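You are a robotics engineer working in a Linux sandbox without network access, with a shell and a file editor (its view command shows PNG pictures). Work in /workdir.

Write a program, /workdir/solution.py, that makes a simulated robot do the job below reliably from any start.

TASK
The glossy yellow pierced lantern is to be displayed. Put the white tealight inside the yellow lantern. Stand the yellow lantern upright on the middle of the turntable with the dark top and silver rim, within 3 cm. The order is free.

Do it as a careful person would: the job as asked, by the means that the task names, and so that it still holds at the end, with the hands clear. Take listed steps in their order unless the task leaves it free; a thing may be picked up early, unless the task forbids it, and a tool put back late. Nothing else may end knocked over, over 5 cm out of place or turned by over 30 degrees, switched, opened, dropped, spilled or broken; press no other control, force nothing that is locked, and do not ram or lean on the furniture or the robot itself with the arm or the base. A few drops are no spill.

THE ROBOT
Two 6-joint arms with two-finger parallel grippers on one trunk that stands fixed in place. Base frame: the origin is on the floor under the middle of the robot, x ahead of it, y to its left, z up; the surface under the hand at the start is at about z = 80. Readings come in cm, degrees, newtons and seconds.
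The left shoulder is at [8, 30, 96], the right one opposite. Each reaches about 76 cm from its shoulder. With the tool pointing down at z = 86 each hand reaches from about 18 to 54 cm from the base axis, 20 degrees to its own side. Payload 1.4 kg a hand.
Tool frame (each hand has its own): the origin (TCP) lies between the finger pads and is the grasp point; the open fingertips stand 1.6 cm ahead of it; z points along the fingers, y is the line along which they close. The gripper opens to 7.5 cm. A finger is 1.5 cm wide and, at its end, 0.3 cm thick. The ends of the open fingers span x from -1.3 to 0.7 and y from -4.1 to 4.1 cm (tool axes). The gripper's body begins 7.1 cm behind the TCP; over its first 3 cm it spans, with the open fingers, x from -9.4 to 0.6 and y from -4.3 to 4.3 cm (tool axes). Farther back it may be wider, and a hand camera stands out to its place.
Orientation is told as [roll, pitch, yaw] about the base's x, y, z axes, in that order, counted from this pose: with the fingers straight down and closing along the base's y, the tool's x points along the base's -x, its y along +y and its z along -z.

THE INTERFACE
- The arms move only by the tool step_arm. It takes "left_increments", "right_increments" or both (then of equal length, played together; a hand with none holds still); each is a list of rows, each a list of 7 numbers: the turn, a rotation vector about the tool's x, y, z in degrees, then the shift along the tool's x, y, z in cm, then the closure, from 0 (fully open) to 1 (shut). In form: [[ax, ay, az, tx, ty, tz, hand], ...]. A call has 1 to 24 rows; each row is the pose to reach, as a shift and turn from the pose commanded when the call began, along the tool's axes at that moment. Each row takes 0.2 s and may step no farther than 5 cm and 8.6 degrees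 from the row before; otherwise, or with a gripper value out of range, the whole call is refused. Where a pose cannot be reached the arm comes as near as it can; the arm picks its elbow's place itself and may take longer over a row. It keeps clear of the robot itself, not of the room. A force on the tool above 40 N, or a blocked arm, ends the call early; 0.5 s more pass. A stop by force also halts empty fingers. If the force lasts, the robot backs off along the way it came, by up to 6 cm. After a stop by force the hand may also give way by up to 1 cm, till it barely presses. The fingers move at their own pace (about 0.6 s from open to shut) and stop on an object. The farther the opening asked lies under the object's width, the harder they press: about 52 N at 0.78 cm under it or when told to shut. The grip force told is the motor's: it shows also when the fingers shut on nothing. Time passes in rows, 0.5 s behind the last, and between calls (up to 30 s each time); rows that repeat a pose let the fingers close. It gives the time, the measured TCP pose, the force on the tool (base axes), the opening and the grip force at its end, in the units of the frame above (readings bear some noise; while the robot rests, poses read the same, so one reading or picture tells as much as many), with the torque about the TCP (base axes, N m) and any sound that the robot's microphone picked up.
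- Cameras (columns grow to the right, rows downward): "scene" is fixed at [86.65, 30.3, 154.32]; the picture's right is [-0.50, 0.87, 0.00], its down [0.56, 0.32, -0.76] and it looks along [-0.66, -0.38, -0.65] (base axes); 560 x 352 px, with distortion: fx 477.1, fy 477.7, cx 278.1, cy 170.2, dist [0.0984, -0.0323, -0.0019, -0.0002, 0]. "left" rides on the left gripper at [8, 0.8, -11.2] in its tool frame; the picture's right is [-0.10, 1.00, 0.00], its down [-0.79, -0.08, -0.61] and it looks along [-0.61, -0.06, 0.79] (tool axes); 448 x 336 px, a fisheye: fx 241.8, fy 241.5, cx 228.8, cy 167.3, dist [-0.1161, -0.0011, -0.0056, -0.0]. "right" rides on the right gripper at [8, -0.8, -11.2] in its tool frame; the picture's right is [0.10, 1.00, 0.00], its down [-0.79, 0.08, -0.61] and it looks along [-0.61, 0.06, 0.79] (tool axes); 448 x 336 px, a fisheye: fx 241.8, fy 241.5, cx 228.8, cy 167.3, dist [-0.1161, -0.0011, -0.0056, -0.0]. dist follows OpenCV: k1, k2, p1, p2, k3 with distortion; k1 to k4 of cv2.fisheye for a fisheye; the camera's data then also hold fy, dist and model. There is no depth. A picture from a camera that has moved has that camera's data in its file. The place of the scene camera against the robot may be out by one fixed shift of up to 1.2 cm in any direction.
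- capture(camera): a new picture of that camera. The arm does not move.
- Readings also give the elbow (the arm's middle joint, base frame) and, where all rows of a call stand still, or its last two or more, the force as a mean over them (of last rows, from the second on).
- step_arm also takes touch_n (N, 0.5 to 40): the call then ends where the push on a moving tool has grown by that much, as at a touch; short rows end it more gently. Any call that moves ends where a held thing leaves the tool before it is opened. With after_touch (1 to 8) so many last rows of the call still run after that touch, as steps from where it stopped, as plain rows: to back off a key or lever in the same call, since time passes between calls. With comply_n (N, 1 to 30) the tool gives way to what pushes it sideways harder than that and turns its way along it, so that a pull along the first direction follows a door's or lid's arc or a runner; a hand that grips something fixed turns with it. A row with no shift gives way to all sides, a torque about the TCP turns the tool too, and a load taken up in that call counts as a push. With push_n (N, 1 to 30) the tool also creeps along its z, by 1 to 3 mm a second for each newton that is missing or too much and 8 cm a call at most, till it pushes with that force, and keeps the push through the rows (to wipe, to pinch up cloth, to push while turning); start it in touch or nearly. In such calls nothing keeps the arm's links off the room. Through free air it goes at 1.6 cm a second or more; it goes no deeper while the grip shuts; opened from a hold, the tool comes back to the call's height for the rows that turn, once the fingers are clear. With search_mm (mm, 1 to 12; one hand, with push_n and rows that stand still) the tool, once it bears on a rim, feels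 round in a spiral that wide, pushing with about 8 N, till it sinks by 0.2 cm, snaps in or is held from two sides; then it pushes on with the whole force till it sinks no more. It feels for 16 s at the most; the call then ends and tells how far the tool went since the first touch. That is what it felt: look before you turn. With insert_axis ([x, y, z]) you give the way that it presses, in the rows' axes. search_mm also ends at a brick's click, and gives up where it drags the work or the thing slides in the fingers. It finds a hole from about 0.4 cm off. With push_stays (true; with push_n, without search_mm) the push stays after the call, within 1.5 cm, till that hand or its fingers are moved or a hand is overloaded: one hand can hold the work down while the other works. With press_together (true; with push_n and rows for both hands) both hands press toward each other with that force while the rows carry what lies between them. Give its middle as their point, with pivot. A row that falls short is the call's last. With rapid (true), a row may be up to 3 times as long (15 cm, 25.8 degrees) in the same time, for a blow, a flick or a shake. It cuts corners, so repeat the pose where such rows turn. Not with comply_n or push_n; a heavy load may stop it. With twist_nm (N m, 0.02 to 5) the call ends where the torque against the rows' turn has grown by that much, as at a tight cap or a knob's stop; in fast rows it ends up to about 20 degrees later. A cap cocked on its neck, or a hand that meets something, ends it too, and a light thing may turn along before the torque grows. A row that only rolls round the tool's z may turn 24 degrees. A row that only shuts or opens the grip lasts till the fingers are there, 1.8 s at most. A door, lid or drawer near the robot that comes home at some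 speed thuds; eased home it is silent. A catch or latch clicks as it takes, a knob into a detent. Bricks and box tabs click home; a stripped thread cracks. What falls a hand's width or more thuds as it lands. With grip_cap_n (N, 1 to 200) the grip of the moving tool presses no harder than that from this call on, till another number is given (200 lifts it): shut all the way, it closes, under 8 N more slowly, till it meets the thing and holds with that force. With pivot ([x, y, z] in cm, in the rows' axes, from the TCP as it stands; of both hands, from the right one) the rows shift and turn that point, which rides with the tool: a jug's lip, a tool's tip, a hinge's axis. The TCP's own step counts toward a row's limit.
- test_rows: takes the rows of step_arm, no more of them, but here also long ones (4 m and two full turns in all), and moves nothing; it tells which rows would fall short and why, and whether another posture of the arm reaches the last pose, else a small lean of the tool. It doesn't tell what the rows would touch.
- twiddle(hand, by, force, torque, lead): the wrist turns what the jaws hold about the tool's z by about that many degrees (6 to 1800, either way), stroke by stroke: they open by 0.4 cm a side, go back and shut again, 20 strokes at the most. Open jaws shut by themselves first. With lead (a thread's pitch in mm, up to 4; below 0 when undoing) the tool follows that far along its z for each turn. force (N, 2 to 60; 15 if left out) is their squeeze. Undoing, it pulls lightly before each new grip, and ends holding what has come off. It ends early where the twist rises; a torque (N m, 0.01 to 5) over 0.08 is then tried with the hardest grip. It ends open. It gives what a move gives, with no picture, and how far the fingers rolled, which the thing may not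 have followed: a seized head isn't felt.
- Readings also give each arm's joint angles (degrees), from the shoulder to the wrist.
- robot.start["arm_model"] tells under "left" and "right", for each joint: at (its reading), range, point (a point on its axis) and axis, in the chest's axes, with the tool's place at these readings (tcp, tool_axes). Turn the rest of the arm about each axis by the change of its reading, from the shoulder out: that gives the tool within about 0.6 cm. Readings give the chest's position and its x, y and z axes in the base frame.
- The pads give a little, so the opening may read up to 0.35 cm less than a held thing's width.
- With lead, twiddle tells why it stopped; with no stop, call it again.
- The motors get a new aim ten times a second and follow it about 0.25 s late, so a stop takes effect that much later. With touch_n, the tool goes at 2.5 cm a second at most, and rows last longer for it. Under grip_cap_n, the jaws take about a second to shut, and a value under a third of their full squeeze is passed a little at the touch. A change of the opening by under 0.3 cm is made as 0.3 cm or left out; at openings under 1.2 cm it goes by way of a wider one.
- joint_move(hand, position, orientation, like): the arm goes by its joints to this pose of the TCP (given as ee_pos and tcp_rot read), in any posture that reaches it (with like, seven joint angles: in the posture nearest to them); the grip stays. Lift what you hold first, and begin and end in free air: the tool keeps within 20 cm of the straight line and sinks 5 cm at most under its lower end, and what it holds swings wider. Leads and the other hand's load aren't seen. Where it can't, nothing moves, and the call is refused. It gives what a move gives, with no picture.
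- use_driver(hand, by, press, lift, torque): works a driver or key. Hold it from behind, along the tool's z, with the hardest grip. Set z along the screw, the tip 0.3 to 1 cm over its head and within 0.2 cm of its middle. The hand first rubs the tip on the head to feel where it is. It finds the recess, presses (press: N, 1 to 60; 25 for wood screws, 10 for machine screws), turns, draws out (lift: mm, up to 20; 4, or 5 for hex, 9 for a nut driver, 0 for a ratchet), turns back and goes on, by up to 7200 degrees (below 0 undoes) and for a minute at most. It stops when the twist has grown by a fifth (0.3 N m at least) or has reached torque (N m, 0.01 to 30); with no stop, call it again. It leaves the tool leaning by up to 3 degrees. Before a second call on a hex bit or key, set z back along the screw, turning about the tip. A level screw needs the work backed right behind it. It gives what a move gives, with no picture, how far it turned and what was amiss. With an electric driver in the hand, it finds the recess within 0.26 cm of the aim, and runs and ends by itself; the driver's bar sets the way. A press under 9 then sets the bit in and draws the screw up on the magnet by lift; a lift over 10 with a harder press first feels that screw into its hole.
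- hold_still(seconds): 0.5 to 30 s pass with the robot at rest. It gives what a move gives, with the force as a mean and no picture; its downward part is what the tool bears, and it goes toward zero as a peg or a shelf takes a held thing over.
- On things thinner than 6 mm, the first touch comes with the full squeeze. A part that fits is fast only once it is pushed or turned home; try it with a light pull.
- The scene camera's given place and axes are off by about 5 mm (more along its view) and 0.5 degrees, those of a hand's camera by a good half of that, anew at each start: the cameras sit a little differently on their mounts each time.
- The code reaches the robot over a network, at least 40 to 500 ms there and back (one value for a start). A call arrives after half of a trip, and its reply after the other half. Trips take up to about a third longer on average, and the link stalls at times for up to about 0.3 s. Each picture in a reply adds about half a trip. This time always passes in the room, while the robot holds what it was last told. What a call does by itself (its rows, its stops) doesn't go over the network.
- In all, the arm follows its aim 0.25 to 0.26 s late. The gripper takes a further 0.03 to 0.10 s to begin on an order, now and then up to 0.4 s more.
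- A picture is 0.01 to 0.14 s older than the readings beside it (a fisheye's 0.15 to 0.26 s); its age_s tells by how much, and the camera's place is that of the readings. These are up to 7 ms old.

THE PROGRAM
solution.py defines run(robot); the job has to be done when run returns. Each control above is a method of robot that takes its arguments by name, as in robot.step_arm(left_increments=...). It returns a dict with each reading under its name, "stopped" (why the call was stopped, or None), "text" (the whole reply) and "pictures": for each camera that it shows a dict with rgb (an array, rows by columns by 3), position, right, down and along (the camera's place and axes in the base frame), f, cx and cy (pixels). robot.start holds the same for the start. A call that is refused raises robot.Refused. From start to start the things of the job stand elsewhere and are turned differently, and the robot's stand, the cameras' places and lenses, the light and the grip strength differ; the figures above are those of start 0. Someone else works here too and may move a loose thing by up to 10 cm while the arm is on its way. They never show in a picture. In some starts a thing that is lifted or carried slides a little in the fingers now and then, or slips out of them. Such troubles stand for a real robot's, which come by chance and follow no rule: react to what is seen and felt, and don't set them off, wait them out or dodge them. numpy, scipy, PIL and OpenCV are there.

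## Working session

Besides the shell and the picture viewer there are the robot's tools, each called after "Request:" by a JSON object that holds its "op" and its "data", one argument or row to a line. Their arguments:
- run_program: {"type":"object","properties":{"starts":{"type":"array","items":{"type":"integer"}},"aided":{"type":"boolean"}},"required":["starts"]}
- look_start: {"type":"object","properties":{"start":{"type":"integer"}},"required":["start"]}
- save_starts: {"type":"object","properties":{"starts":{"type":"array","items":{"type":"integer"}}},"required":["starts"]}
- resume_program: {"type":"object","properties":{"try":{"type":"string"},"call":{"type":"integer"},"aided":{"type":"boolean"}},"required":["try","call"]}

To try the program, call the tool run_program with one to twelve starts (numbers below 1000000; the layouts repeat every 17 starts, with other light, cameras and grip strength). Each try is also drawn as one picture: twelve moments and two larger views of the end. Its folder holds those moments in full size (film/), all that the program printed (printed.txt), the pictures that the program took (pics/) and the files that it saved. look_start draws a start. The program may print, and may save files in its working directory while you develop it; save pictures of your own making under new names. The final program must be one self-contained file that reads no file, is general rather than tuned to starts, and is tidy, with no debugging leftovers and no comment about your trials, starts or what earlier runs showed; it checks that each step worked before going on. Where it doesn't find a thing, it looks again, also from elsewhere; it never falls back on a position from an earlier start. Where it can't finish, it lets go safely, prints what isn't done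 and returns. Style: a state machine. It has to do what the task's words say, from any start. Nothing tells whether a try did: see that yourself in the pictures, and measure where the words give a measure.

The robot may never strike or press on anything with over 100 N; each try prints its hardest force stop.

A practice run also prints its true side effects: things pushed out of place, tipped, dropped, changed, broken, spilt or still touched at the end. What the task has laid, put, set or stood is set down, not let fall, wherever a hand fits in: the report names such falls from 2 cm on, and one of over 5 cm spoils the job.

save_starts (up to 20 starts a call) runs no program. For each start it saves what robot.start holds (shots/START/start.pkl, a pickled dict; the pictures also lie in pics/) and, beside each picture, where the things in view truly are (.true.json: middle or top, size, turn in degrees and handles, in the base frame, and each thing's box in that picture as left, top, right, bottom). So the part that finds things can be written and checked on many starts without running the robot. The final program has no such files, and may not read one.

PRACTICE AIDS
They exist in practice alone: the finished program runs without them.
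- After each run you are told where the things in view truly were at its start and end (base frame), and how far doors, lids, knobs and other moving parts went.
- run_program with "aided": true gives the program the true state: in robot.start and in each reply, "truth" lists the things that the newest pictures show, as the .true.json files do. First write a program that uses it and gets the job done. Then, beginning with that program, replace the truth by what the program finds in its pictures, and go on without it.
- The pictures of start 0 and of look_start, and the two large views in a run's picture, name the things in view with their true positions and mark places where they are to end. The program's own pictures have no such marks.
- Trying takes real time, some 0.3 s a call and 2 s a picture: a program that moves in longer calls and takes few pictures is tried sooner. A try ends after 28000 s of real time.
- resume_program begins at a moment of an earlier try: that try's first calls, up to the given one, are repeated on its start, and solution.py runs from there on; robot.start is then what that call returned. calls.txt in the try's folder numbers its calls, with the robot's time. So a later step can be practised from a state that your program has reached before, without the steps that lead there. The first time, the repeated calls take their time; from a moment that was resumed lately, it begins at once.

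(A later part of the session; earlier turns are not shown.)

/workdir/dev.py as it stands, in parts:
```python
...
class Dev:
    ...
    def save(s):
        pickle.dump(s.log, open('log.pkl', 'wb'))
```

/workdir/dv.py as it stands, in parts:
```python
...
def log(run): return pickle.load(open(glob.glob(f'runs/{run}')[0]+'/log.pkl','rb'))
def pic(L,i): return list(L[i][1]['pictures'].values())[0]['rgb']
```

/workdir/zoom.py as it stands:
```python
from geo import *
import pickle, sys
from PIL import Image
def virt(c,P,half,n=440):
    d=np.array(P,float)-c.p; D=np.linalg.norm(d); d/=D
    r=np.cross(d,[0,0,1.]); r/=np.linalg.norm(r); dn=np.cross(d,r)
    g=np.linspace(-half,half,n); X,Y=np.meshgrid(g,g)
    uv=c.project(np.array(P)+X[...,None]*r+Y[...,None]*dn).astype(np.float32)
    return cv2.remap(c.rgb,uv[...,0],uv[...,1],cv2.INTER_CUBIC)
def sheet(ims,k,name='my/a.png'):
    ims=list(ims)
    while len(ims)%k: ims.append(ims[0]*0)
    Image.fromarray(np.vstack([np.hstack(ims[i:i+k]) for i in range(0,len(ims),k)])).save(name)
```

```bash
cd /workdir && cat src/g_job.py devrec.py devjob.py
```

```text
# ---------------------------------------------------------------- the job

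class State(Enum):
    SURVEY = auto()
    CHOOSE = auto()
    TAKE_TEALIGHT = auto()
    PUT_TEALIGHT = auto()
    CHECK_TEALIGHT = auto()
    TAKE_LANTERN = auto()
    SHIFT_LANTERN = auto()
    LIFT_LANTERN = auto()
    PUT_LANTERN = auto()
    CHECK_LANTERN = auto()
    PUT_BACK = auto()
    RECOVER = auto()
    GIVE_UP = auto()
    DONE = auto()


@dataclass
class Load:
    """A held thing: the plan it was taken by, where it stood and how it lies in the hand."""
    name: str
    plan: Plan
    origin: np.ndarray
    in_hand: Pose

    def tool(self, foot, yaw=0.0):
        """The tool's pose that holds the thing upright at this place, turned by so much."""
        return Pose(foot, turn(yaw * UP)) @ self.in_hand.inverse()


class Job:
    """The state machine. Each state is a method of the same name that gives the next state."""
    MAX_SURVEYS, MAX_MISHAPS, MAX_REGRIPS = 16, 6, 2
    TEALIGHT_FORCE, TEALIGHT_WIDTHS = 15.0, (3.2, 4.1)
    WALL_FORCE, WALL_WIDTHS = 60.0, (0.25, 2.6)
    SAFE_SLIDE = 1.2
    ON_MIDDLE = 2.0

    # Where the right hand looks from, mirrored for the left: x, y, z, azimuth, tilt. It rests at the first.
    VIEWPOINTS = [(32, -30, 106, 5, 22), (36, -16, 108, 20, 26), (42, -32, 104, -5, 20), (30, -44, 104, -20, 20),
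                  (24, -26, 98, 10, 12), (46, -18, 108, 25, 30)]

    def __init__(self, robot):
        self.world = World(robot.start)
        self.hands = Hands(robot, self.world)
        self.planner = Planner(self.world)
        self.refused = robot.Refused
        self.visits = Counter()
        self.views = []
        self.plan = None
        self.load = None
        self.spare_place = None
        self.tealight_inside = False
        self.lantern_displayed = False
        self.trouble = "the steps did not work out"

    def run(self):
        state = State.SURVEY
        while state is not State.DONE:
            self.visits[state] += 1
            if self.visits[State.SURVEY] > self.MAX_SURVEYS or self.visits[State.RECOVER] > self.MAX_MISHAPS:
                state = State.GIVE_UP
            try:
                state = getattr(self, state.name.lower())()
            except (Mishap, self.refused) as mishap:
                self.trouble = str(mishap)
                print(f"{state.name}: {mishap}")
                state = State.RECOVER

    # ---- the states

    def survey(self):
        """Clears the view and finds the things, from further viewpoints where one is missing."""
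        names = ["turntable", "lantern"] + ([] if self.tealight_inside or self.load else ["tealight"])
        for hand in HANDS:
            self.go_to_viewpoint(hand, 0)
        self.views, missing = [], set(names)
        for camera in ("scene", *HANDS):
            missing -= self.search(camera, names)
        for hand in HANDS:
            for viewpoint in range(1, len(self.VIEWPOINTS)):
                if missing == {"tealight"} and viewpoint == 1 and self.see_inside():
                    self.tealight_inside, missing = True, set()
                if missing:
                    for name in missing - {"turntable"}:
                        self.world.forget(name)
                    self.go_to_viewpoint(hand, viewpoint)
                    missing -= self.search(hand, names) | self.search("scene", names)
            self.go_to_viewpoint(hand, 0)
        if missing:
            self.trouble = "could not find the " + " and the ".join(sorted(missing))
        return State.GIVE_UP if missing else State.CHOOSE

    def choose(self):
        """Plans the next step; where the lantern stands badly for it, plans to shift the lantern first."""
        lantern = self.world["lantern"]
        if self.load:
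            self.plan = self.planner.tealight(lantern, self.load.plan)
            return State.PUT_TEALIGHT if self.plan.room > ENOUGH_ROOM / 2 else State.PUT_BACK
        if self.tealight_inside and self.lantern_on_middle():
            return State.CHECK_LANTERN
        display = self.planner.display(lantern)
        if self.tealight_inside:
            self.plan, state = display, State.TAKE_LANTERN
        else:
            self.plan, state = self.planner.tealight(lantern), State.TAKE_TEALIGHT
        awkward = self.plan.room < ENOUGH_ROOM or (display.room < ENOUGH_ROOM and self.plan.tilt > 24)
        if awkward and not on_platter(lantern) and self.visits[State.SHIFT_LANTERN] < 4:
            shift = self.planner.shift(self.views, not self.tealight_inside)
            if shift:
                self.plan, state = shift, State.TAKE_LANTERN
        if self.plan.room > 0:
            return state
        self.trouble = "the things stand where the hands cannot work on them"
        return State.GIVE_UP

    def take_tealight(self):
        plan = self.plan
        self.prepare(plan.hand, FULL_OPENING)
        if not self.approach("tealight", lambda place: tealight_grip(place, plan.take, plan.tilt), (11.0, 4.0)):
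            return State.SURVEY
        self.grip("tealight", self.TEALIGHT_FORCE, self.TEALIGHT_WIDTHS)
        self.spare_place = self.world["lantern"]
        self.hands.rise(plan.hand, self.hands.pose(plan.hand).p[2] + 2.5, Hands.GENTLE)
        return State.PUT_TEALIGHT

    def put_tealight(self):
        """Lets go of the tealight deep in the lantern. The fingers narrow again before they come out."""
        plan, hand = self.plan, self.plan.hand
        if not self.approach("lantern", lambda place: release_pose(place, plan.put, plan.tilt), (10.0, 6.0)):
            return State.SURVEY
        for _ in range(3):
            self.hands.open(hand, self.hands.width(hand) + 0.45)
            self.hands.open(hand, 2.2)
            if self.hands.width(hand) < self.TEALIGHT_WIDTHS[0]:
                self.load = None
                self.hands.rise(hand, self.hands.pose(hand).p[2] + 6.5, Hands.GENTLE)
                return State.CHECK_TEALIGHT
            self.hands.rise(hand, self.hands.pose(hand).p[2] + 0.8, Hands.GENTLE)
        raise Mishap("the tealight is still between the fingers")

    def check_tealight(self):
        self.world.forget("tealight")
        self.tealight_inside = self.see_inside() is not False
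        return State.SURVEY

    def take_lantern(self):
        plan = self.plan
        self.prepare(plan.hand, PINCH_OPENING)
        if not self.approach("lantern", lambda place: rim_pinch(place, plan.take, plan.tilt, plan.side), (9.5, 6.7)):
            return State.SURVEY
        self.grip("lantern", self.WALL_FORCE, self.WALL_WIDTHS)
        self.watch_lantern()
        return State.LIFT_LANTERN if on_platter(plan.goal) else State.SHIFT_LANTERN

    def shift_lantern(self):
        load, plan = self.load, self.plan
        self.hands.settle(plan.hand, load.tool(load.origin + SHIFT_H * UP), within=0.5, tries=5)
        self.watch_lantern()
        self.hands.move(plan.hand, load.tool(plan.goal + SHIFT_H * UP, plan.put - plan.take), pace=Hands.GENTLE)
        self.watch_lantern()
        self.set_down(plan.goal, plan.put - plan.take)
        return State.SURVEY

    def lift_lantern(self):
        """Lifts the lantern above the platter's level. One that slides far in the fingers is taken anew."""
        load, hand = self.load, self.plan.hand
        top, slid = lift_top(load.origin, self.world["turntable"]), 0.0
        for foot in (load.origin + min(4.5, top[2] - load.origin[2]) * UP, top):
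            self.hands.move(hand, load.tool(foot), pace=Hands.CARRYING)
            slid += self.watch_lantern()
            if slid > self.SAFE_SLIDE and self.visits[State.PUT_BACK] < self.MAX_REGRIPS:
                print("The lantern has slid in the fingers; taking it anew.")
                return State.PUT_BACK
        if self.held_foot()[2] < top[2] - 0.7:
            self.hands.settle(hand, load.tool(top), within=0.7, pace=Hands.CARRYING)
        return State.PUT_LANTERN

    def put_lantern(self):
        load, plan = self.load, self.plan
        yaw = plan.put - plan.take
        self.hands.move(plan.hand, load.tool(self.world["turntable"] + CARRY_H * UP, yaw), pace=Hands.CARRYING)
        self.watch_lantern(["turntable"])
        self.set_down(self.world["turntable"] + PLATTER_H * UP, yaw)
        return State.CHECK_LANTERN

    def check_lantern(self):
        """With the hands clear, sees whether the lantern stands upright on the turntable's middle."""
        hand, sightings = self.plan.hand, []
        for camera in (hand, hand, "scene"):
            sightings.append(self.hands.look(camera, ["turntable", "lantern"])[1].get("lantern"))
            self.go_to_viewpoint(hand, 0)
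        self.lantern_displayed = any(map(stands_upright, sightings)) and self.lantern_on_middle()
        if self.lantern_displayed:
            return State.DONE
        self.world.forget("lantern")
        return State.SURVEY

    def put_back(self):
        """Sets the held thing down where it came from, or on the platter if it is over that."""
        load, hand = self.load, self.load.plan.hand
        foot, place, yaw = self.held_foot(), load.origin, 0.0
        if load.name == "tealight" and gap(place, self.world["lantern"]) < 12:
            place = max(place, self.spare_place, key=lambda p: gap(p, self.world["lantern"]))
        if load.name == "lantern":
            self.watch_lantern()
            if gap(foot, self.world["turntable"]) < PLATTER_R - LANTERN_R:
                axes = (self.hands.pose(hand) @ load.in_hand).R
                place, yaw = np.r_[foot[:2], TABLE_Z + PLATTER_H], turn_between(np.eye(3), axes)[2]
        if gap(foot, place) > 1.5:
            self.hands.move(hand, load.tool(np.r_[place[:2], foot[2]], yaw), pace=Hands.CARRYING)
        if foot[2] > place[2] + 5:
            self.hands.move(hand, load.tool(place + 4 * UP, yaw), pace=Hands.CARRYING)
        self.set_down(place, yaw)
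        return State.SURVEY

    def recover(self):
        """Draws the hands up after a mishap; what has left a hand has to be found again."""
        if self.load and self.hands.holds(self.load.plan.hand):
            if self.load.name == "lantern":
                return State.PUT_BACK
        elif self.load:
            self.world.forget(self.load.name)
            self.load = None
        for hand in HANDS:
            if not self.hands.holds(hand):
                self.hands.open(hand, self.hands.width(hand) + (2.0 if self.hands.closure[hand] == 1 else 0.0))
            self.hands.rise(hand, self.safe_height())
        return State.SURVEY

    def give_up(self):
        try:
            if self.load and self.hands.holds(self.load.plan.hand):
                self.put_back()
            self.recover()
        except (Mishap, self.refused) as mishap:
            print(f"Could not clear the hands: {mishap}")
        undone = [text for done, text in ((self.tealight_inside, "the tealight is not in the lantern"),
                                          (self.lantern_displayed, "the lantern is not on the turntable's middle"))
                  if not done]
        print(f"Not done: {'; '.join(undone)} ({self.trouble}).")
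        return State.DONE

    # ---- their parts

    def safe_height(self):
        return max(TRAVEL_Z, self.world["lantern"][2] + LANTERN_H + 4.0)

    def lantern_on_middle(self):
        lantern = self.world["lantern"]
        return on_platter(lantern) and gap(lantern, self.world["turntable"]) < self.ON_MIDDLE

    def held_foot(self):
        return self.hands.pose(self.load.plan.hand).carry(self.load.in_hand.p)

    def pace(self):
        return Hands.CARRYING if self.load else Hands.FAST

    def go_to_viewpoint(self, hand, number):
        x, y, z, azimuth, tilt = self.VIEWPOINTS[number]
        mirror = 1 if hand == "right" else -1
        target = Pose(np.array([x, mirror * y, z], float), aim(mirror * azimuth, tilt))
        if np.linalg.norm(self.hands.pose(hand).p - target.p) > 3:
            self.hands.travel(hand, target, self.safe_height(), self.pace())

    def search(self, camera, names):
        """Looks for these things and gives the names of those found. The tealight is too small for the scene camera."""
        view, found = self.hands.look(camera, [name for name in names if camera != "scene" or name != "tealight"])
        self.views.append(view)
        return set(found)

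    def prepare(self, hand, opening):
        for other in HANDS:
            if other != hand:
                self.go_to_viewpoint(other, 0)
        if abs(self.hands.width(hand) - opening) > 0.3:
            self.hands.open(hand, opening)

    def approach(self, name, pose_at, heights):
        """Comes down onto a thing, looking from these heights. Stays above it unless it lies as planned."""
        hand, planned = self.plan.hand, self.world[name]

        def above(height):
            return pose_at(self.world[name]).shifted(height * UP)

        self.hands.travel(hand, above(heights[0]), self.safe_height(), self.pace())
        for height in heights:
            if height != heights[0]:
                self.hands.settle(hand, above(height), within=0.5, pace=Hands.CARRYING)
            seen = self.hands.look(hand, [name])[1].get(name)
            if not seen or gap(self.world[name], planned) > 2.0:
                return False
            if name == "lantern" and not stands_upright(seen):
                raise Mishap("the lantern does not stand upright")
        self.hands.settle(hand, above(heights[-1] - 2.0), within=0.35)
        self.hands.move(hand, above(0.8), pace=0.6)
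        if self.hands.settle(hand, above(0.0), within=0.25, pace=0.4, tries=2) > 1.0:
            raise Mishap(f"the hand could not get down to the {name}")
        return True

    def grip(self, name, force, widths):
        hand = self.plan.hand
        if not self.hands.grip(hand, force, widths):
            raise Mishap(f"the fingers did not close on the {name}")
        place = self.world[name]
        self.load = Load(name, self.plan, place, self.hands.pose(hand).inverse() @ upright(place))

    def set_down(self, place, yaw):
        """Stands the held thing there, lets go and draws the hand up."""
        load, hand = self.load, self.load.plan.hand
        self.hands.set_down(hand, load.tool(place, yaw))
        self.world.assume(load.name, np.r_[self.held_foot()[:2], place[2]], sd=1.0)
        self.load = None
        self.hands.open(hand, self.hands.width(hand) + 2.6)
        self.hands.rise(hand, place[2] + LANTERN_H + 4.0, Hands.GENTLE)

    def watch_lantern(self, others=()):
        """Sees where the held lantern lies in the hand, and gives how far it has slid since the last look."""
        load, hand, shape = self.load, self.load.plan.hand, SHAPES["lantern"]
        view, _ = self.hands.look(hand)
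        tool, before = self.hands.pose(hand), load.in_hand
        seen = max((fit_shape(view, shape, (tool @ before).shifted(-drop * UP), narrowing(20), tilt_sd=0.1)
                    for drop in (0.0, 1.5, 3.0)), key=lambda sighting: sighting.matched)
        if seen.matched > 0.25:
            load.in_hand = Pose(tool.inverse().carry(seen.pose.p), before.R)
        view.hide((tool @ load.in_hand).carry(shape.points), margin=6)
        self.world.observe(view, others, within=4.0)
        return np.linalg.norm(load.in_hand.p - before.p)

    def see_inside(self):
        """Whether a look from above shows the tealight in the lantern; None where no hand gets such a look."""
        lookout = self.planner.lookout(self.world["lantern"])
        if lookout is None:
            return None
        hand, pose = lookout
        self.prepare(hand, self.hands.width(hand))
        self.hands.travel(hand, pose, self.safe_height())
        view, found = self.hands.look(hand, ["lantern"])
        pale, shown = pale_area_inside(view, self.world["lantern"])
        if found and (pale > 2.0 or shown > 18.0):
            return bool(pale > 2.0)
        return None


def run(robot):
    Job(robot).run()

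# ================= development recorder
import pickle as _pk
np.set_printoptions(precision=2, suppress=True, linewidth=200)
_out = open('dev.txt', 'w')
def dbg(*a):
    print(*a, file=_out); _out.flush()
def _truth(r):
    return ' '.join(f"{t['name'].split()[-1][:3]}{t['centre']}/{t.get('tilt')}" for t in r.get('truth', []) if t['name'] in ('tealight', 'pierced lantern'))
class Rec:
    def __init__(s, robot):
        s._r = robot; s.start = robot.start; s.Refused = robot.Refused; s.log = [('start', robot.start, robot.start)]; s.last = robot.start; s.n = 0
    def __getattr__(s, name):
        f = getattr(s._r, name)
        def call(**kw):
            r = f(**kw); s.n += 1
            if name == 'capture':
                s.log.append(('cap ' + kw['camera'], r, s.last)); dbg(s.n, 'capture', kw['camera'], 'log', len(s.log) - 1, _truth(r))
            else:
                if 'left_ee_pos' in r: s.last = r
                s.log.append((name, r, kw))
                extra = [l for l in r['text'].split('\n') if not l.startswith(('t:', 'left_', 'right_', 'chest', 'left joints', 'right joints'))]
                for h in [h for h in ('left', 'right') if h + '_increments' in kw or kw.get('hand') == h] or ['right']:
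                    rows = kw.get(h + '_increments', [[0] * 7])
                    dbg(s.n, h[0], len(rows), np.array(rows[-1][3:]), {k: v for k, v in kw.items() if 'incr' not in k} or '', '->', r.get(h + '_ee_pos'), r.get(h + '_tcp_rot'), 'F', r.get(h + '_force'), 'w', r.get(h + '_gripper_width'), r.get(h + '_grip_force'), r['stopped'] or '', [e for e in extra if 'held thing' not in e] or '', 't', r.get('t'), _truth(r))
            return r
        return call
_run = run
def run(robot):
    rec = Rec(robot)
    try:
        _run(rec)
    finally:
        _pk.dump(rec.log, open('log.pkl', 'wb'))

# ================= development hooks
def _wrap(cls, name, show):
    f = getattr(cls, name)
    def g(self, *a, **k):
        r = f(self, *a, **k); show(self, r, *a, **k); return r
    setattr(cls, name, g)
def _state(name):
    f = getattr(Job, name)
    def g(self):
        dbg('==', name.upper())
        try: return f(self)
        except Exception as e:
            dbg('== EXC', repr(e)); raise
    setattr(Job, name, g)
for _s in State:
    if _s is not State.DONE: _state(_s.name.lower())
_wrap(Job, 'choose', lambda s, r: dbg('== plan', r.name, s.plan.hand, 'tilt', s.plan.tilt, 'take %.0f put %.0f room %.1f side %d' % (s.plan.take, s.plan.put, s.plan.room, s.plan.side), s.plan.goal))
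_wrap(Hands, 'look', lambda s, r, c, *a, **k: dbg('     saw', *[f"{n} {s.world[n]} {f.matched:.2f}/{f.in_view:.2f};" for n, f in r[1].items()], 'err', s.world[c]))
_wrap(Hands, 'move', lambda s, r, h, *w, **k: dbg('     miss', s.pose(h).p - w[-1].p, turn_between(w[-1].R, s.pose(h).R)))
def _lih(s, r, *a):
    P = s.hands.pose(s.load.plan.hand) @ s.load.in_hand
    dbg('== in_hand slid %.2f' % r, s.load.in_hand.p, 'mid', P.carry([0, 0, 4.5]), 'w', s.hands.width(s.load.plan.hand), 'T', s.world['turntable'])
_wrap(Job, 'watch_lantern', _lih)
_pai = pale_area_inside
def pale_area_inside(*a):
    r = _pai(*a); dbg('== pale', np.array(r)); return r
```

```bash
cd /workdir && cat dv.py summ.py t_plan.py; ls runs | tail -30; ls runs/009_start2
```

```text
from data import *
exec(''.join(open('src/'+f).read() for f in ['d_arm.py','e_plan.py']))
from PIL import Image
def log(run): return pickle.load(open(glob.glob(f'runs/{run}')[0]+'/log.pkl','rb'))
def pic(L,i): return list(L[i][1]['pictures'].values())[0]['rgb']
import sys, glob, re
for d in sorted(glob.glob(f'runs/{sys.argv[1]}_*'), key=lambda s:int(s.split('start')[1])):
    out=[]; 
    for l in open(d+'/dev.txt'):
        if l.startswith('== plan'): p=l.split(); out.append(f"[{p[3][0]}{p[5]} room{p[11]}]")
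        elif l.startswith('== in_hand'): out.append(l.split()[3])
        elif l.startswith('== pale'): out.append('pale'+'/'.join(f'{float(x):.0f}' for x in re.findall(r'[\d.]+',l)))
        elif l.startswith('== EXC'): out.append('!!'+l[7:70].strip())
        elif l.startswith('=='):
            n=l.split()[1]
            if n!='CHOOSE': out.append(''.join(w[:2 if i==0 else 1] for i,w in enumerate(n.split('_'))))
        elif 'out of reach' in l: out.append('OOR')
    print(d[5:], ' '.join(out))
from data import *
exec(''.join(open('src/'+f).read() for f in ['d_arm.py','e_plan.py']))
for s in range(17):
    st=pickle.load(open(f'shots/{s}/start.pkl','rb')); T=truth(s); w=World(st)
    for n in T: w.assume(n,T[n])
    P=Planner(w); t=time.time(); a=P.tealight(T['lantern']); b=P.display(T['lantern'])
    f=lambda p: f"{p.hand[0]} tilt {p.tilt} take {p.take:.0f} put {p.put:.0f} side {p.side} room {p.room:.1f}"
    print(s, f"{gap(T['lantern'],T['turntable']):.1f}", '|', f(a), '|', f(b), f'{time.time()-t:.2f}', end=' ')
    if min(a.room,b.room)<ENOUGH_ROOM:
        vs=calibrated(st,T,[(c,st['pictures'][c],st) for c in ('scene','right')]); t=time.time()
        c=P.shift(vs,a.room<ENOUGH_ROOM or a.tilt>24)
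        print('| shift', c and (f(c), c.goal, T['lantern']), f'{time.time()-t:.1f}',end='')
    print()
002_start0
003_start0
003_start12
003_start3
003_start7
005_start3
006_start3
007_start3
007_start9
008_start0
008_start1
008_start3
008_start8
009_start10
009_start12
009_start15
009_start2
009_start4
009_start5
009_start6
009_start7
calls.txt
dev.txt
film
film.png
log.pkl
pics
printed.txt
solution.py
```

```bash
cd /workdir && python3 summ.py 009; grep -v "miss" runs/009_start2/dev.txt | cut -c1-230 | head -80
```

```text
009_start2 SU [r20 room4.7] TAT PUT CHT pale14/27 SU [r50 room-6.2] GIU RE
009_start4 SU [r32 room2.5] TAT PUT CHT pale12/28 SU [l45 room2.9] TAL !!Mishap('the lantern does not stand upright') RE SU [l45 room2.9] TAL !!Mishap('the lantern does not stand upright') RE SU [l45 room2.9] TAL !!Mishap('the lantern does not stand upright') RE SU [l45 room2.9] TAL !!Mishap('the lantern does not stand upright') RE SU [l45 room2.9] TAL !!Mishap('the lantern does not stand upright') RE SU [l45 room2.9] TAL !!Mishap('the lantern does not stand upright') RE SU [l45 room2.9] TAL !!Mishap('the lantern does not stand upright') GIU RE
009_start5 SU [r24 room3.4] TAT PUT CHT pale12/22 SU [r20 room3.2] TAL 0.61 SHL 0.02 0.03 SU [l40 room3.3] TAL SU [l40 room3.1] TAL SU [l40 room3.0] TAL SU [l40 room3.1] TAL SU [l40 room3.2] TAL SU [l40 room3.2] TAL SU [l40 room3.0] TAL SU [l40 room3.1] TAL SU [l40 room3.1] TAL SU [l40 room3.1] TAL SU [l40 room3.0] TAL SU [l40 room3.0] TAL SU [l40 room3.0] TAL SU [l40 room3.1] TAL GIU RE
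009_start6 SU [r20 room2.8] TAT SU [r20 room3.7] TAT PUT CHT pale13/28 SU [l40 room3.2] TAL !!Mishap('the lantern does not stand upright') RE SU [l40 room3.0] TAL 0.49 LIL 0.29 0.03 PUL 0.09 CHL
009_start7 SU [r20 room3.1] TAT PUT CHT pale12/28 SU [l45 room2.5] TAL !!Mishap('the lantern does not stand upright') RE SU [l45 room2.4] TAL !!Mishap('the lantern does not stand upright') RE SU [l45 room2.4] TAL !!Mishap('the lantern does not stand upright') RE SU [l45 room2.4] TAL !!Mishap('the lantern does not stand upright') RE SU [l45 room2.4] TAL !!Mishap('the lantern does not stand upright') RE SU [l45 room2.4] TAL !!Mishap('the lantern does not stand upright') RE SU [l45 room2.4] TAL !!Mishap('the lantern does not stand upright') GIU RE
009_start10 SU [r20 room3.0] TAL 0.51 SHL 0.05 0.09 SU [r20 room4.0] TAT PUT CHT pale12/28 SU [l45 room2.9] TAL !!Mishap('the lantern does not stand upright') RE SU [l45 room2.8] TAL !!Mishap('the lantern does not stand upright') RE SU [l45 room2.8] TAL !!Mishap('the lantern does not stand upright') RE SU [l45 room2.8] TAL SU [l45 room2.8] TAL !!Mishap('the lantern does not stand upright') RE SU [l45 room2.8] TAL !!Mishap('the lantern does not stand upright') RE SU [l45 room2.8] TAL !!Mishap('the lantern does not stand upright') RE SU [l45 room2.8] TAL !!Mishap('the lantern does not stand upright') GIU RE
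009_start12 SU [l40 room3.2] TAL SU [l35 room3.1] TAL SU [l30 room2.8] TAL SU [l30 room2.8] TAL SU [l30 room3.0] TAL 1.00 SHL 0.08 0.06 SU [l20 room3.0] TAL 0.75 SHL 0.01 0.07 SU [r24 room3.6] TAT PUT CHT pale12/22 SU [l45 room2.9] TAL SU [l40 room3.0] TAL !!Mishap('the lantern does not stand upright') RE SU [l40 room3.0] TAL !!Mishap('the lantern does not stand upright') RE SU [l45 room3.0] TAL SU [l45 room3.1] TAL !!Mishap('the lantern does not stand upright') RE SU [l45 room3.1] TAL !!Mishap('the lantern does not stand upright') RE SU [l45 room3.1] TAL !!Mishap('the lantern does not stand upright') RE SU [l45 room3.1] TAL !!Mishap('the lantern does not stand upright') RE SU [l45 room3.1] TAL !!Mishap('the lantern does not stand upright') GIU RE
009_start15 SU [r20 room3.1] TAT SU [r20 room3.0] TAT PUT CHT pale13/28 SU [l20 room4.2] TAL 0.73 SHL 0.28 0.09 SU [l20 room3.3] TAL 0.52 LIL 0.03 0.05 PUL 0.15 CHL
== SURVEY
1 r 10 [  7.63   0.18 -17.46   0.  ]  -> [32.22, -30.05, 105.99] [-0.2, -22.1, 4.7] F [4.4, 1.5, 3.2] w 7.5 0.1   t 2.8 tea[37.3, -31.8, 80.8]/0 lan[47.8, -19.4, 84.5]/0
2 l 10 [  7.75   0.11 -17.54   0.  ]  -> [32.08, 29.89, 106.03] [0.3, -21.6, -4.8] F [0.5, 0.1, -0.1] w 7.5 0.1   t 5.5 tea[37.3, -31.8, 80.8]/0 lan[47.8, -19.4, 84.5]/0
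3 capture scene log 3 tea[37.3, -31.8, 80.8]/0 lan[47.8, -19.4, 84.5]/0
     saw lantern [ 46.7  -19.91  80.  ] 1.00/1.00; err [ 0.03 -0.01  0.01  0.   -0.04 -0.05]
4 capture right log 4 tea[37.3, -31.8, 80.8]/0 lan[47.8, -19.4, 84.5]/0
     saw lantern [ 47.49 -19.56  79.95] 0.99/1.00; tealight [ 37.02 -31.85  80.01] 1.00/1.00; err [-0.42 -2.23  0.53  0.   -0.06 -0.66]
5 capture left log 5 tea[37.3, -31.8, 80.8]/0 lan[47.8, -19.4, 84.5]/0
     saw turntable [ 63.7  -52.3   79.96] 0.60/1.00; lantern [ 48.33 -20.36  80.03] 0.98/1.00; err [1.3  0.49 2.39 0.63 0.34 0.5 ]
== CHOOSE
== plan TAKE_TEALIGHT right tilt 20 take -4 put 13 room 4.7 side 0 None
== TAKE_TEALIGHT
6 r 8 [ 0.55 -2.32 14.16  0.  ]  -> [37.12, -31.74, 93.03] [-0.1, -17.9, -0.6] F [-0.4, 0.3, 2.8] w 7.5 0.2   t 9.2 tea[37.3, -31.8, 80.8]/0 lan[47.8, -19.4, 84.5]/0
7 capture right log 7 tea[37.3, -31.8, 80.8]/0 lan[47.8, -19.4, 84.5]/0
     saw tealight [ 37.26 -32.1   80.04] 0.94/1.00; err [ 0.32 -2.85  3.23 -0.11 -0.27 -0.34]
8 r 5 [ 2.29 -0.07  6.77  0.  ]  -> [36.89, -31.86, 85.92] [-0.4, -16.7, -1.1] F [0.0, 1.3, 2.4] w 7.5 0.1   t 11.4 tea[37.3, -31.8, 80.8]/0 lan[47.8, -19.4, 84.5]/0
9 capture right log 9 tea[37.3, -31.8, 80.8]/0 lan[47.8, -19.4, 84.5]/0
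     saw tealight [ 37.21 -32.11  80.06] 0.97/1.00; err [ 0.4  -2.59  3.25 -0.19 -0.24 -0.31]
10 r 4 [0.59 0.01 1.93 0.  ]  -> [36.96, -31.96, 83.83] [-0.9, -17.2, -1.0] F [-2.8, 0.4, 1.9] w 7.5 0.0   t 13.3 tea[37.3, -31.8, 80.8]/0 lan[47.8, -19.4, 84.5]/0
11 r 3 [0.42 0.11 1.05 0.  ]  -> [36.78, -31.86, 82.63] [-1.0, -17.4, -0.6] F [-3.5, -0.2, 1.5] w 7.5 0.1   t 14.7 tea[37.3, -31.8, 80.8]/0 lan[47.8, -19.4, 84.5]/0
12 r 3 [0.13 0.01 0.72 0.  ]  -> [36.91, -31.88, 81.91] [-0.6, -17.6, -0.9] F [0.3, 0.4, 1.2] w 7.5 0.0   t 16.0 tea[37.3, -31.8, 80.8]/0 lan[47.8, -19.4, 84.5]/0
13 r 5 [0. 0. 0. 1.] {'grip_cap_n': 15.0} -> [36.78, -31.89, 81.67] [-0.8, -17.5, -0.8] F [0.3, -0.7, 0.8] w 3.67 14.1   t 20.3 tea[37.3, -31.9, 80.9]/0 lan[47.8, -19.4, 84.5]/0
14 r 5 [-0.75 -0.03 -2.38  1.  ]  -> [36.47, -31.92, 83.6] [-0.7, -16.3, -0.8] F [1.6, -0.8, -2.1] w 3.67 14.8   t 22.0 tea[37.0, -31.9, 82.8]/1 lan[47.8, -19.4, 84.5]/0
== PUT_TEALIGHT
15 r 21 [-14.44  11.79  -8.36   1.  ]  -> [48.22, -20.26, 96.86] [-0.8, -18.9, 15.7] F [0.4, 0.5, 3.1] w 3.67 14.2   t 26.9 tea[48.7, -20.1, 95.8]/2 lan[47.8, -19.4, 84.5]/0
16 r 1 [0.44 0.09 1.25 1.  ]  -> [48.16, -20.22, 95.43] [-0.9, -17.1, 16.5] F [-3.2, -0.7, -0.2] w 3.67 14.2   t 27.8 tea[48.6, -20.0, 94.3]/1 lan[47.8, -19.4, 84.5]/0
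17 capture right log 17 tea[48.6, -20.0, 94.2]/1 lan[47.8, -19.4, 84.5]/0
     saw lantern [ 47.79 -20.06  79.99] 0.87/1.00; err [ 0.27 -2.22  1.29  0.12 -0.52 -0.43]
18 r 3 [1.18 0.82 3.72 1.  ]  -> [48.07, -19.58, 91.6] [-0.2, -17.8, 15.1] F [4.5, 0.8, 1.7] w 3.67 14.7   t 29.5 tea[48.5, -19.4, 90.4]/1 lan[47.8, -19.4, 84.5]/0
19 capture right log 19 tea[48.5, -19.4, 90.4]/1 lan[47.8, -19.4, 84.5]/0
     saw lantern [ 47.79 -20.03  79.99] 0.79/0.90; err [ 0.16 -2.1   1.2   0.06 -0.56 -0.44]
20 r 4 [0.82 0.2  1.95 1.  ]  -> [47.8, -19.26, 89.45] [0.0, -18.2, 14.0] F [0.1, -0.7, 1.5] w 3.67 14.6   t 31.3 tea[48.2, -19.1, 88.3]/2 lan[47.8, -19.4, 84.5]/0
21 r 7 [ 0.99 -0.18  3.    1.  ]  -> [47.68, -19.44, 86.26] [-0.4, -17.5, 13.9] F [-0.9, -0.2, 1.8] w 3.67 13.7   t 33.4 tea[48.1, -19.2, 85.1]/1 lan[47.8, -19.4, 84.5]/0
22 r 3 [ 0.08 -0.03  0.78  1.  ]  -> [47.89, -19.42, 85.58] [-0.3, -17.9, 13.8] F [-0.6, 0.1, 1.8] w 3.67 14.0   t 34.8 tea[48.3, -19.2, 84.4]/1 lan[47.8, -19.4, 84.5]/0
23 r 3 [0.   0.   0.   0.45]  -> [47.98, -19.38, 85.46] [-0.3, -18.3, 13.8] F [1.2, 0.4, 1.9] w 4.18 0.0   t 36.1 tea[48.0, -19.3, 81.4]/0 lan[47.8, -19.4, 84.5]/0
24 r 3 [0.   0.   0.   0.71]  -> [47.93, -19.38, 85.42] [-0.3, -18.2, 13.8] F [-1.3, 0.0, 0.8] w 2.38 0.0   t 38.4 tea[48.0, -19.3, 81.4]/0 lan[47.8, -19.4, 84.5]/0
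25 r 11 [-2.03 -0.03 -6.17  0.71]  -> [47.75, -19.47, 90.59] [-0.3, -16.6, 13.8] F [0.0, -0.3, -4.3] w 2.38 0.1   t 41.4 tea[48.0, -19.3, 81.4]/0 lan[47.8, -19.4, 84.5]/0
== CHECK_TEALIGHT
26 r 4 [-3.06  0.81 -5.71  0.71]  -> [48.9, -18.54, 98.45] [0.0, -16.0, 14.6] F [-7.4, -2.8, -2.9] w 2.38 0.1   t 42.9 tea[48.0, -19.3, 81.4]/0 lan[47.8, -19.4, 84.5]/0
27 r 1 [0.45 0.21 1.45 0.71]  -> [48.75, -18.24, 96.71] [-0.1, -13.3, 14.9] F [-7.0, -2.4, -3.1] w 2.38 0.0   t 43.8 tea[48.0, -19.3, 81.4]/0 lan[47.8, -19.4, 84.5]/0
28 capture right log 28 tea[48.0, -19.3, 81.4]/0 lan[47.8, -19.4, 84.5]/0
     saw lantern [ 47.85 -20.01  79.99] 1.00/1.00; err [-0.03 -2.19  1.29  0.06 -0.47 -0.35]
== pale [13.57 27.45]
== SURVEY
29 r 10 [ 16.39  -6.65 -13.09   0.71]  -> [32.63, -29.21, 105.47] [-1.1, -19.5, 6.2] F [3.9, 1.5, 2.7] w 2.38 0.1   t 46.8 tea[48.0, -19.3, 81.4]/0 lan[47.8, -19.4, 84.5]/0
30 capture scene log 30 tea[48.0, -19.3, 81.4]/0 lan[47.8, -19.4, 84.5]/0
     saw lantern [ 47.84 -20.    79.99] 1.00/1.00; err [ 0.14 -0.33 -0.   -0.44 -0.19  0.1 ]
31 capture right log 31 tea[48.0, -19.3, 81.4]/0 lan[47.8, -19.4, 84.5]/0
     saw lantern [ 47.86 -19.91  79.99] 0.97/0.97; err [-0.6  -2.76  0.92  0.04 -0.32 -0.48]
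32 capture left log 32 tea[48.0, -19.3, 81.4]/0 lan[47.8, -19.4, 84.5]/0
     saw lantern [ 47.86 -19.92  79.99] 0.98/1.00; err [1.27 0.39 2.67 0.8  0.6  0.55]
33 r 7 [-5.33 13.12 -0.59  0.71]  -> [35.49, -15.9, 107.69] [-0.5, -23.4, 21.5] F [-2.9, -3.6, -4.2] w 2.38 0.1   t 50.0 tea[48.0, -19.3, 81.4]/0 lan[47.8, -19.4, 84.5]/0
34 capture right log 34 tea[48.0, -19.3, 81.4]/0 lan[47.8, -19.4, 84.5]/0
     saw lantern [ 47.97 -19.88  79.99] 1.00/1.00; err [-0.77 -2.56  1.15 -0.06 -0.15 -0.54]
35 capture scene log 35 tea[48.0, -19.3, 81.4]/0 lan[47.8, -19.4, 84.5]/0
     saw lantern [ 47.97 -19.87  79.99] 1.00/1.00; err [ 0.13 -0.38 -0.01 -0.52 -0.17  0.13]
36 r 8 [  1.39 -17.26   4.16   0.71]  -> [41.58, -31.76, 103.48] [-1.4, -17.0, -4.3] F [-3.7, 0.0, -2.3] w 2.38 0.1   t 53.1 tea[48.0, -19.3, 81.4]/0 lan[47.8, -19.4, 84.5]/0
37 capture right log 37 tea[48.0, -19.3, 81.4]/0 lan[47.8, -19.4, 84.5]/0
     saw lantern [ 48.11 -19.81  79.99] 1.00/1.00; err [-0.56 -2.57  1.1  -0.2  -0.24 -0.42]
38 capture scene log 38 tea[48.0, -19.3, 81.4]/0 lan[47.8, -19.4, 84.5]/0
     saw lantern [ 48.1  -19.8   79.99] 1.00/1.00; err [ 0.13 -0.42 -0.01 -0.58 -0.17  0.18]
39 r 8 [ 10.15 -12.92  -2.84   0.71]  -> [30.73, -43.78, 103.44] [-1.0, -17.4, -18.8] F [4.4, -1.4, 2.5] w 2.38 0.1   t 56.2 tea[48.0, -19.3, 81.4]/0 lan[47.8, -19.4, 84.5]/0
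40 capture right log 40 tea[48.0, -19.3, 81.4]/0 lan[47.8, -19.4, 84.5]/0
     saw lantern [ 48.21 -19.84  79.99] 1.00/1.00; err [-0.15 -2.63  1.32 -0.28 -0.39 -0.4 ]
41 capture scene log 41 tea[48.0, -19.3, 81.4]/0 lan[47.8, -19.4, 84.5]/0
     saw lantern [ 48.21 -19.84  79.99] 1.00/1.00; err [ 0.14 -0.45 -0.01 -0.62 -0.19  0.22]
42 r 9 [13.66 14.92  1.63  0.71]  -> [23.58, -25.78, 97.7] [0.0, -9.4, 11.7] F [5.2, -0.9, 3.0] w 2.38 0.1   t 59.4 tea[48.0, -19.3, 81.4]/0 lan[47.8, -19.4, 84.5]/0
43 capture right log 43 tea[48.0, -19.3, 81.4]/0 lan[47.8, -19.4, 84.5]/0
     saw err [-0.15 -2.63  1.31 -0.28 -0.38 -0.4 ]
44 capture scene log 44 tea[48.0, -19.3, 81.4]/0 lan[47.8, -19.4, 84.5]/0
     saw lantern [ 48.21 -19.83  79.99] 1.00/1.00; err [ 0.14 -0.44 -0.02 -0.63 -0.19  0.24]
45 r 11 [-24.67   3.42  -5.86   0.71]  -> [45.59, -17.99, 107.69] [-1.4, -27.8, 25.5] F [1.0, 0.9, 0.9] w 2.38 0.1   t 63.2 tea[48.0, -19.3, 81.4]/0 lan[47.8, -19.4, 84.5]/0
46 capture right log 46 tea[48.0, -19.3, 81.4]/0 lan[47.8, -19.4, 84.5]/0
     saw lantern [ 48.18 -19.81  80.  ] 0.58/0.58; err [ 0.1  -2.45  1.23 -0.28 -0.42 -0.59]
47 capture scene log 47 tea[48.0, -19.3, 81.4]/0 lan[47.8, -19.4, 84.5]/0
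     saw lantern [ 48.18 -19.8   80.  ] 1.00/1.00; err [ 0.13 -0.44 -0.02 -0.62 -0.18  0.24]
48 r 8 [16.45 -4.73 -5.92  0.71]  -> [32.61, -29.47, 105.42] [-0.5, -20.1, 7.2] F [4.6, 2.3, 4.3] w 2.38 0.1   t 66.3 tea[48.0, -19.3, 81.4]/0 lan[47.8, -19.4, 84.5]/0
49 l 7 [ -6.11 -14.21  -0.69   0.  ]  -> [36.16, 15.48, 108.85] [-0.4, -27.0, -17.3] F [-3.4, 3.2, -4.4] w 7.5 0.1   t 68.5 tea[48.0, -19.3, 81.4]/0 lan[47.8, -19.4, 84.5]/0
50 capture left log 50 tea[48.0, -19.3, 81.4]/0 lan[47.8, -19.4, 84.5]/0
     saw turntable [ 63.85 -60.43  79.89] 0.59/1.00; lantern [ 48.14 -19.9   80.02] 0.92/1.00; err [1.14 0.17 1.7  1.57 0.91 1.04]
```

```bash
cd /workdir && cat data.py; for s in 4 5 6 7 10 12 15; do echo "--- $s"; grep -E "saw|== (TAKE|plan|EXC|SURVEY|PUT)|capture" runs/009_start$s/dev.txt | cut -c1-200 | awk '/== TAKE_LANTERN/{f=6} f>0{print; f--}' | head -12; done
```

```text
import pickle, json, time, sys, glob
from zoom import sheet
import os
exec(''.join(open('src/'+f).read() for f in ['a_geometry.py','b_vision.py','c_world.py']))
np.set_printoptions(precision=2, suppress=True, linewidth=200)
NM={'lantern':'pierced lantern','tealight':'tealight','turntable':'turntable base'}
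def truth(s):
    T={}
    for c in ['scene','left','right']:
        for t in json.load(open(f'shots/{s}/pics/000_{c}.true.json'))['things']: T.setdefault(t['name'],t)
    return {n:np.array(T[NM[n]]['centre'][:2]+[80.]) for n in NM}
def calibrated(st,T,seq):
    """views with camera errors learnt from the true lantern and turntable"""
    w=World(st); out=[]
    for n in NM: w.assume(n,T[n],sd=.05,height_sd=.05)
    for rnd in range(2):
        for cam,pic,rep in seq:
            v=w.view(pic,cam,rep); w.observe(v,['turntable','lantern'])
            for n in NM: w.assume(n,T[n],sd=.05,height_sd=.05)
            if rnd: out.append(v)
    return out
def dataset():
    if os.path.exists('my/ds.pkl'): return pickle.load(open('my/ds.pkl','rb'))
    D=[]
    def pack(tag,T,seq,st):
        for (cam,pic,rep),v in zip(seq,calibrated(st,T,seq)): D.append((tag,cam,pic,v.pose.p,v.pose.R,v.usable,T))
    for s in range(37):
        st=pickle.load(open(f'shots/{s}/start.pkl','rb'))
        pack(f's{s}',truth(s),[(c,st['pictures'][c],st) for c in ('scene','right')],st)
    for run in sorted(glob.glob('runs/003_*')):
        L=pickle.load(open(run+'/log.pkl','rb')); s=int(run.split('start')[1])
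        pack(f'r{s}',truth(s),[(t.split()[1],r['pictures'][t.split()[1]],rep) for t,r,rep in L if t.startswith('cap')],L[0][1])
    pickle.dump(D,open('my/ds.pkl','wb')); return D
def mkview(d):
    v=View(d[2]); v.pose=Pose(d[3],d[4]); v.usable=d[5]; return v
--- 4
== TAKE_LANTERN
37 capture left log 37 tea[46.1, -8.6, 81.4]/0 lan[45.2, -9.3, 84.5]/0
     saw lantern [44.72 -9.4  80.05] 0.42/0.71; err [-0.74  0.65 -0.31  0.84  0.12 -0.13]
== EXC Mishap('the lantern does not stand upright')
== SURVEY
42 capture scene log 42 tea[46.1, -8.6, 81.4]/0 lan[45.2, -9.3, 84.5]/0
== TAKE_LANTERN
47 capture left log 47 tea[46.1, -8.6, 81.4]/0 lan[45.2, -9.3, 84.5]/0
     saw lantern [44.61 -9.45 80.06] 0.44/0.71; err [-0.57  0.63 -0.36  0.87 -0.01 -0.27]
== EXC Mishap('the lantern does not stand upright')
== SURVEY
52 capture scene log 52 tea[46.1, -8.6, 81.4]/0 lan[45.2, -9.3, 84.5]/0
--- 5
== TAKE_LANTERN
35 capture right log 35 tea[45.4, -3.2, 81.4]/0 lan[45.1, -3.3, 84.5]/0
     saw lantern [45.44 -3.02 80.05] 0.97/0.97; err [ 0.27 -3.49 -0.45 -0.54  0.8  -0.25]
37 capture right log 37 tea[45.4, -3.2, 81.4]/0 lan[45.1, -3.3, 84.5]/0
     saw lantern [45.45 -3.03 80.05] 0.90/0.92; err [ 0.1  -3.4  -0.38 -0.56  0.88 -0.31]
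42 capture right log 42 tea[46.1, -2.6, 81.6]/3 lan[45.4, -3.1, 84.7]/3
== TAKE_LANTERN
65 capture left log 65 tea[45.9, -7.0, 81.4]/0 lan[45.4, -7.5, 84.5]/0
     saw lantern [45.76 -9.6  80.12] 0.43/0.77; err [ 0.42  5.8  -3.47  1.03  0.4   0.78]
== SURVEY
67 capture scene log 67 tea[45.9, -7.0, 81.4]/0 lan[45.4, -7.5, 84.5]/0
     saw turntable [56.95 15.72 79.94] 0.72/0.81; lantern [45.79 -6.98 80.14] 0.97/1.00; err [-0.05  0.84 -0.47 -1.99  1.51 -0.17]
--- 6
== TAKE_LANTERN
45 capture left log 45 tea[44.0, -8.2, 81.4]/0 lan[43.4, -8.1, 84.5]/0
     saw lantern [43.21 -7.67 79.96] 0.69/0.70; err [-0.34 -0.88 -4.27  0.76  0.22 -0.4 ]
47 capture left log 47 tea[44.0, -8.2, 81.4]/0 lan[43.4, -8.1, 84.5]/0
     saw lantern [43.22 -7.65 79.95] 0.48/0.78; err [-0.43 -0.66 -4.26  0.76  0.13 -0.32]
== EXC Mishap('the lantern does not stand upright')
== TAKE_LANTERN
57 capture left log 57 tea[44.0, -8.2, 81.4]/0 lan[43.4, -8.1, 84.5]/0
     saw lantern [43.5  -7.68 79.88] 0.66/0.67; err [-0.36 -1.07 -4.73  0.73  0.34 -0.45]
59 capture left log 59 tea[44.0, -8.2, 81.4]/0 lan[43.4, -8.1, 84.5]/0
     saw lantern [43.5  -7.67 79.88] 0.63/0.74; err [-0.49 -0.92 -4.69  0.75  0.05 -0.28]
65 capture left log 65 tea[44.1, -8.5, 81.5]/1 lan[43.6, -8.4, 84.5]/1
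--- 7
== TAKE_LANTERN
36 capture left log 36 tea[44.4, -6.6, 81.4]/0 lan[44.9, -7.0, 84.5]/0
     saw lantern [45.13 -7.56 79.94] 0.38/0.76; err [ 0.57  0.09 -2.18 -0.06 -0.19 -0.74]
== EXC Mishap('the lantern does not stand upright')
== SURVEY
41 capture scene log 41 tea[44.4, -6.6, 81.4]/0 lan[44.9, -7.0, 84.5]/0
== TAKE_LANTERN
46 capture left log 46 tea[44.4, -6.6, 81.4]/0 lan[44.9, -7.0, 84.5]/0
     saw lantern [45.1  -7.59 79.94] 0.37/0.73; err [ 0.56  0.54 -2.32  0.04 -0.15 -1.04]
== EXC Mishap('the lantern does not stand upright')
== SURVEY
51 capture scene log 51 tea[44.4, -6.6, 81.4]/0 lan[44.9, -7.0, 84.5]/0
--- 10
== TAKE_LANTERN
8 capture right log 8 tea[53.2, -26.3, 80.8]/0 lan[44.8, -8.1, 84.5]/0
     saw lantern [44.54 -8.06 80.01] 0.92/0.98; err [ 0.69 -0.67 -0.12  0.1   0.01 -0.21]
10 capture right log 10 tea[53.2, -26.3, 80.8]/0 lan[44.8, -8.1, 84.5]/0
     saw lantern [44.55 -8.05 80.01] 0.72/0.91; err [ 0.65 -0.69 -0.09  0.09  0.   -0.16]
15 capture right log 15 tea[53.2, -26.3, 80.8]/0 lan[45.1, -7.8, 84.6]/3
== TAKE_LANTERN
65 capture left log 65 tea[40.7, -11.9, 81.4]/0 lan[40.4, -12.2, 84.5]/0
     saw lantern [ 40.82 -12.12  79.99] 0.40/0.62; err [ 0.07 -2.85 -2.34 -0.91 -0.97 -0.66]
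== EXC Mishap('the lantern does not stand upright')
== SURVEY
70 capture scene log 70 tea[40.7, -11.9, 81.4]/0 lan[40.4, -12.2, 84.5]/0
--- 12
== TAKE_LANTERN
9 capture left log 9 tea[54.7, -15.9, 80.8]/0 lan[51.5, 1.9, 84.5]/0
     saw lantern [51.51 -0.06 79.96] 0.52/0.66; err [ 0.56 -0.26 -1.55  0.53 -0.41  0.41]
== SURVEY
11 capture scene log 11 tea[54.7, -15.9, 80.8]/0 lan[51.5, 1.9, 84.5]/0
     saw turntable [59.17 20.19 80.1 ] 0.88/1.00; lantern [53.41  2.14 79.98] 1.00/1.00; err [-0.21  0.39  0.46  0.55  0.56  0.11]
== TAKE_LANTERN
15 capture left log 15 tea[54.7, -15.9, 80.8]/0 lan[51.5, 1.9, 84.5]/0
     saw lantern [52.53 -0.99 80.04] 0.44/0.80; err [ 0.23  0.21 -0.96  0.09 -0.92  0.43]
== SURVEY
17 capture scene log 17 tea[54.7, -15.9, 80.8]/0 lan[51.5, 1.9, 84.5]/0
     saw turntable [58.93 20.31 80.03] 0.86/1.00; lantern [53.21  2.14 80.04] 1.00/1.00; err [-0.22  0.39  0.55  0.42  0.45  0.3 ]
--- 15
== TAKE_LANTERN
45 capture left log 45 tea[41.6, -5.2, 81.4]/0 lan[41.3, -6.4, 84.5]/0
     saw lantern [41.6  -7.08 80.02] 0.91/0.92; err [ 0.56  1.85 -1.41 -0.21  0.45  0.47]
47 capture left log 47 tea[41.6, -5.2, 81.4]/0 lan[41.3, -6.4, 84.5]/0
     saw lantern [41.59 -7.07 80.03] 0.90/0.92; err [ 0.47  1.82 -1.42 -0.2   0.41  0.49]
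55 capture left log 55 tea[42.0, -5.6, 81.9]/6 lan[41.6, -6.4, 84.8]/6
== TAKE_LANTERN
79 capture left log 79 tea[34.5, -5.7, 81.4]/0 lan[34.3, -6.2, 84.5]/0
     saw lantern [33.38 -6.06 79.93] 0.92/0.93; err [ 0.47  2.43 -2.8   0.92  0.13  0.08]
81 capture left log 81 tea[34.5, -5.7, 81.4]/0 lan[34.3, -6.2, 84.5]/0
     saw lantern [33.4  -6.05 79.92] 0.90/0.91; err [ 0.06  2.18 -2.88  1.01 -0.16  0.13]
86 capture left log 86 tea[35.1, -5.6, 81.7]/3 lan[34.5, -6.2, 84.7]/3
```

```bash
cd /workdir && cat zoom.py; cat > t4.py <<'E'
from dv import *
L=log('009_start2')
ims=[pic(L,3),pic(L,5),pic(L,4)]
for s,i in ((4,37),(5,65),(6,47),(7,36),(10,65),(12,9)):
    ims.append(pic(log(f'009_start{s}'),i))
sheet(ims,'my/a.png',3) if False else None
import inspect; print(inspect.signature(sheet))
W=np.zeros((352*3,560*3,3),np.uint8)
for k,im in enumerate(ims):
    W[(k//3)*352:(k//3)*352+im.shape[0],(k%3)*560:(k%3)*560+im.shape[1]]=im
Image.fromarray(W).save('my/a.png')
E
python3 t4.py
```

```text
from geo import *
import pickle, sys
from PIL import Image
def virt(c,P,half,n=440):
    d=np.array(P,float)-c.p; D=np.linalg.norm(d); d/=D
    r=np.cross(d,[0,0,1.]); r/=np.linalg.norm(r); dn=np.cross(d,r)
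    g=np.linspace(-half,half,n); X,Y=np.meshgrid(g,g)
    uv=c.project(np.array(P)+X[...,None]*r+Y[...,None]*dn).astype(np.float32)
    return cv2.remap(c.rgb,uv[...,0],uv[...,1],cv2.INTER_CUBIC)
def sheet(ims,k,name='my/a.png'):
    ims=list(ims)
    while len(ims)%k: ims.append(ims[0]*0)
    Image.fromarray(np.vstack([np.hstack(ims[i:i+k]) for i in range(0,len(ims),k)])).save(name)
(ims, k, name='my/a.png')
```

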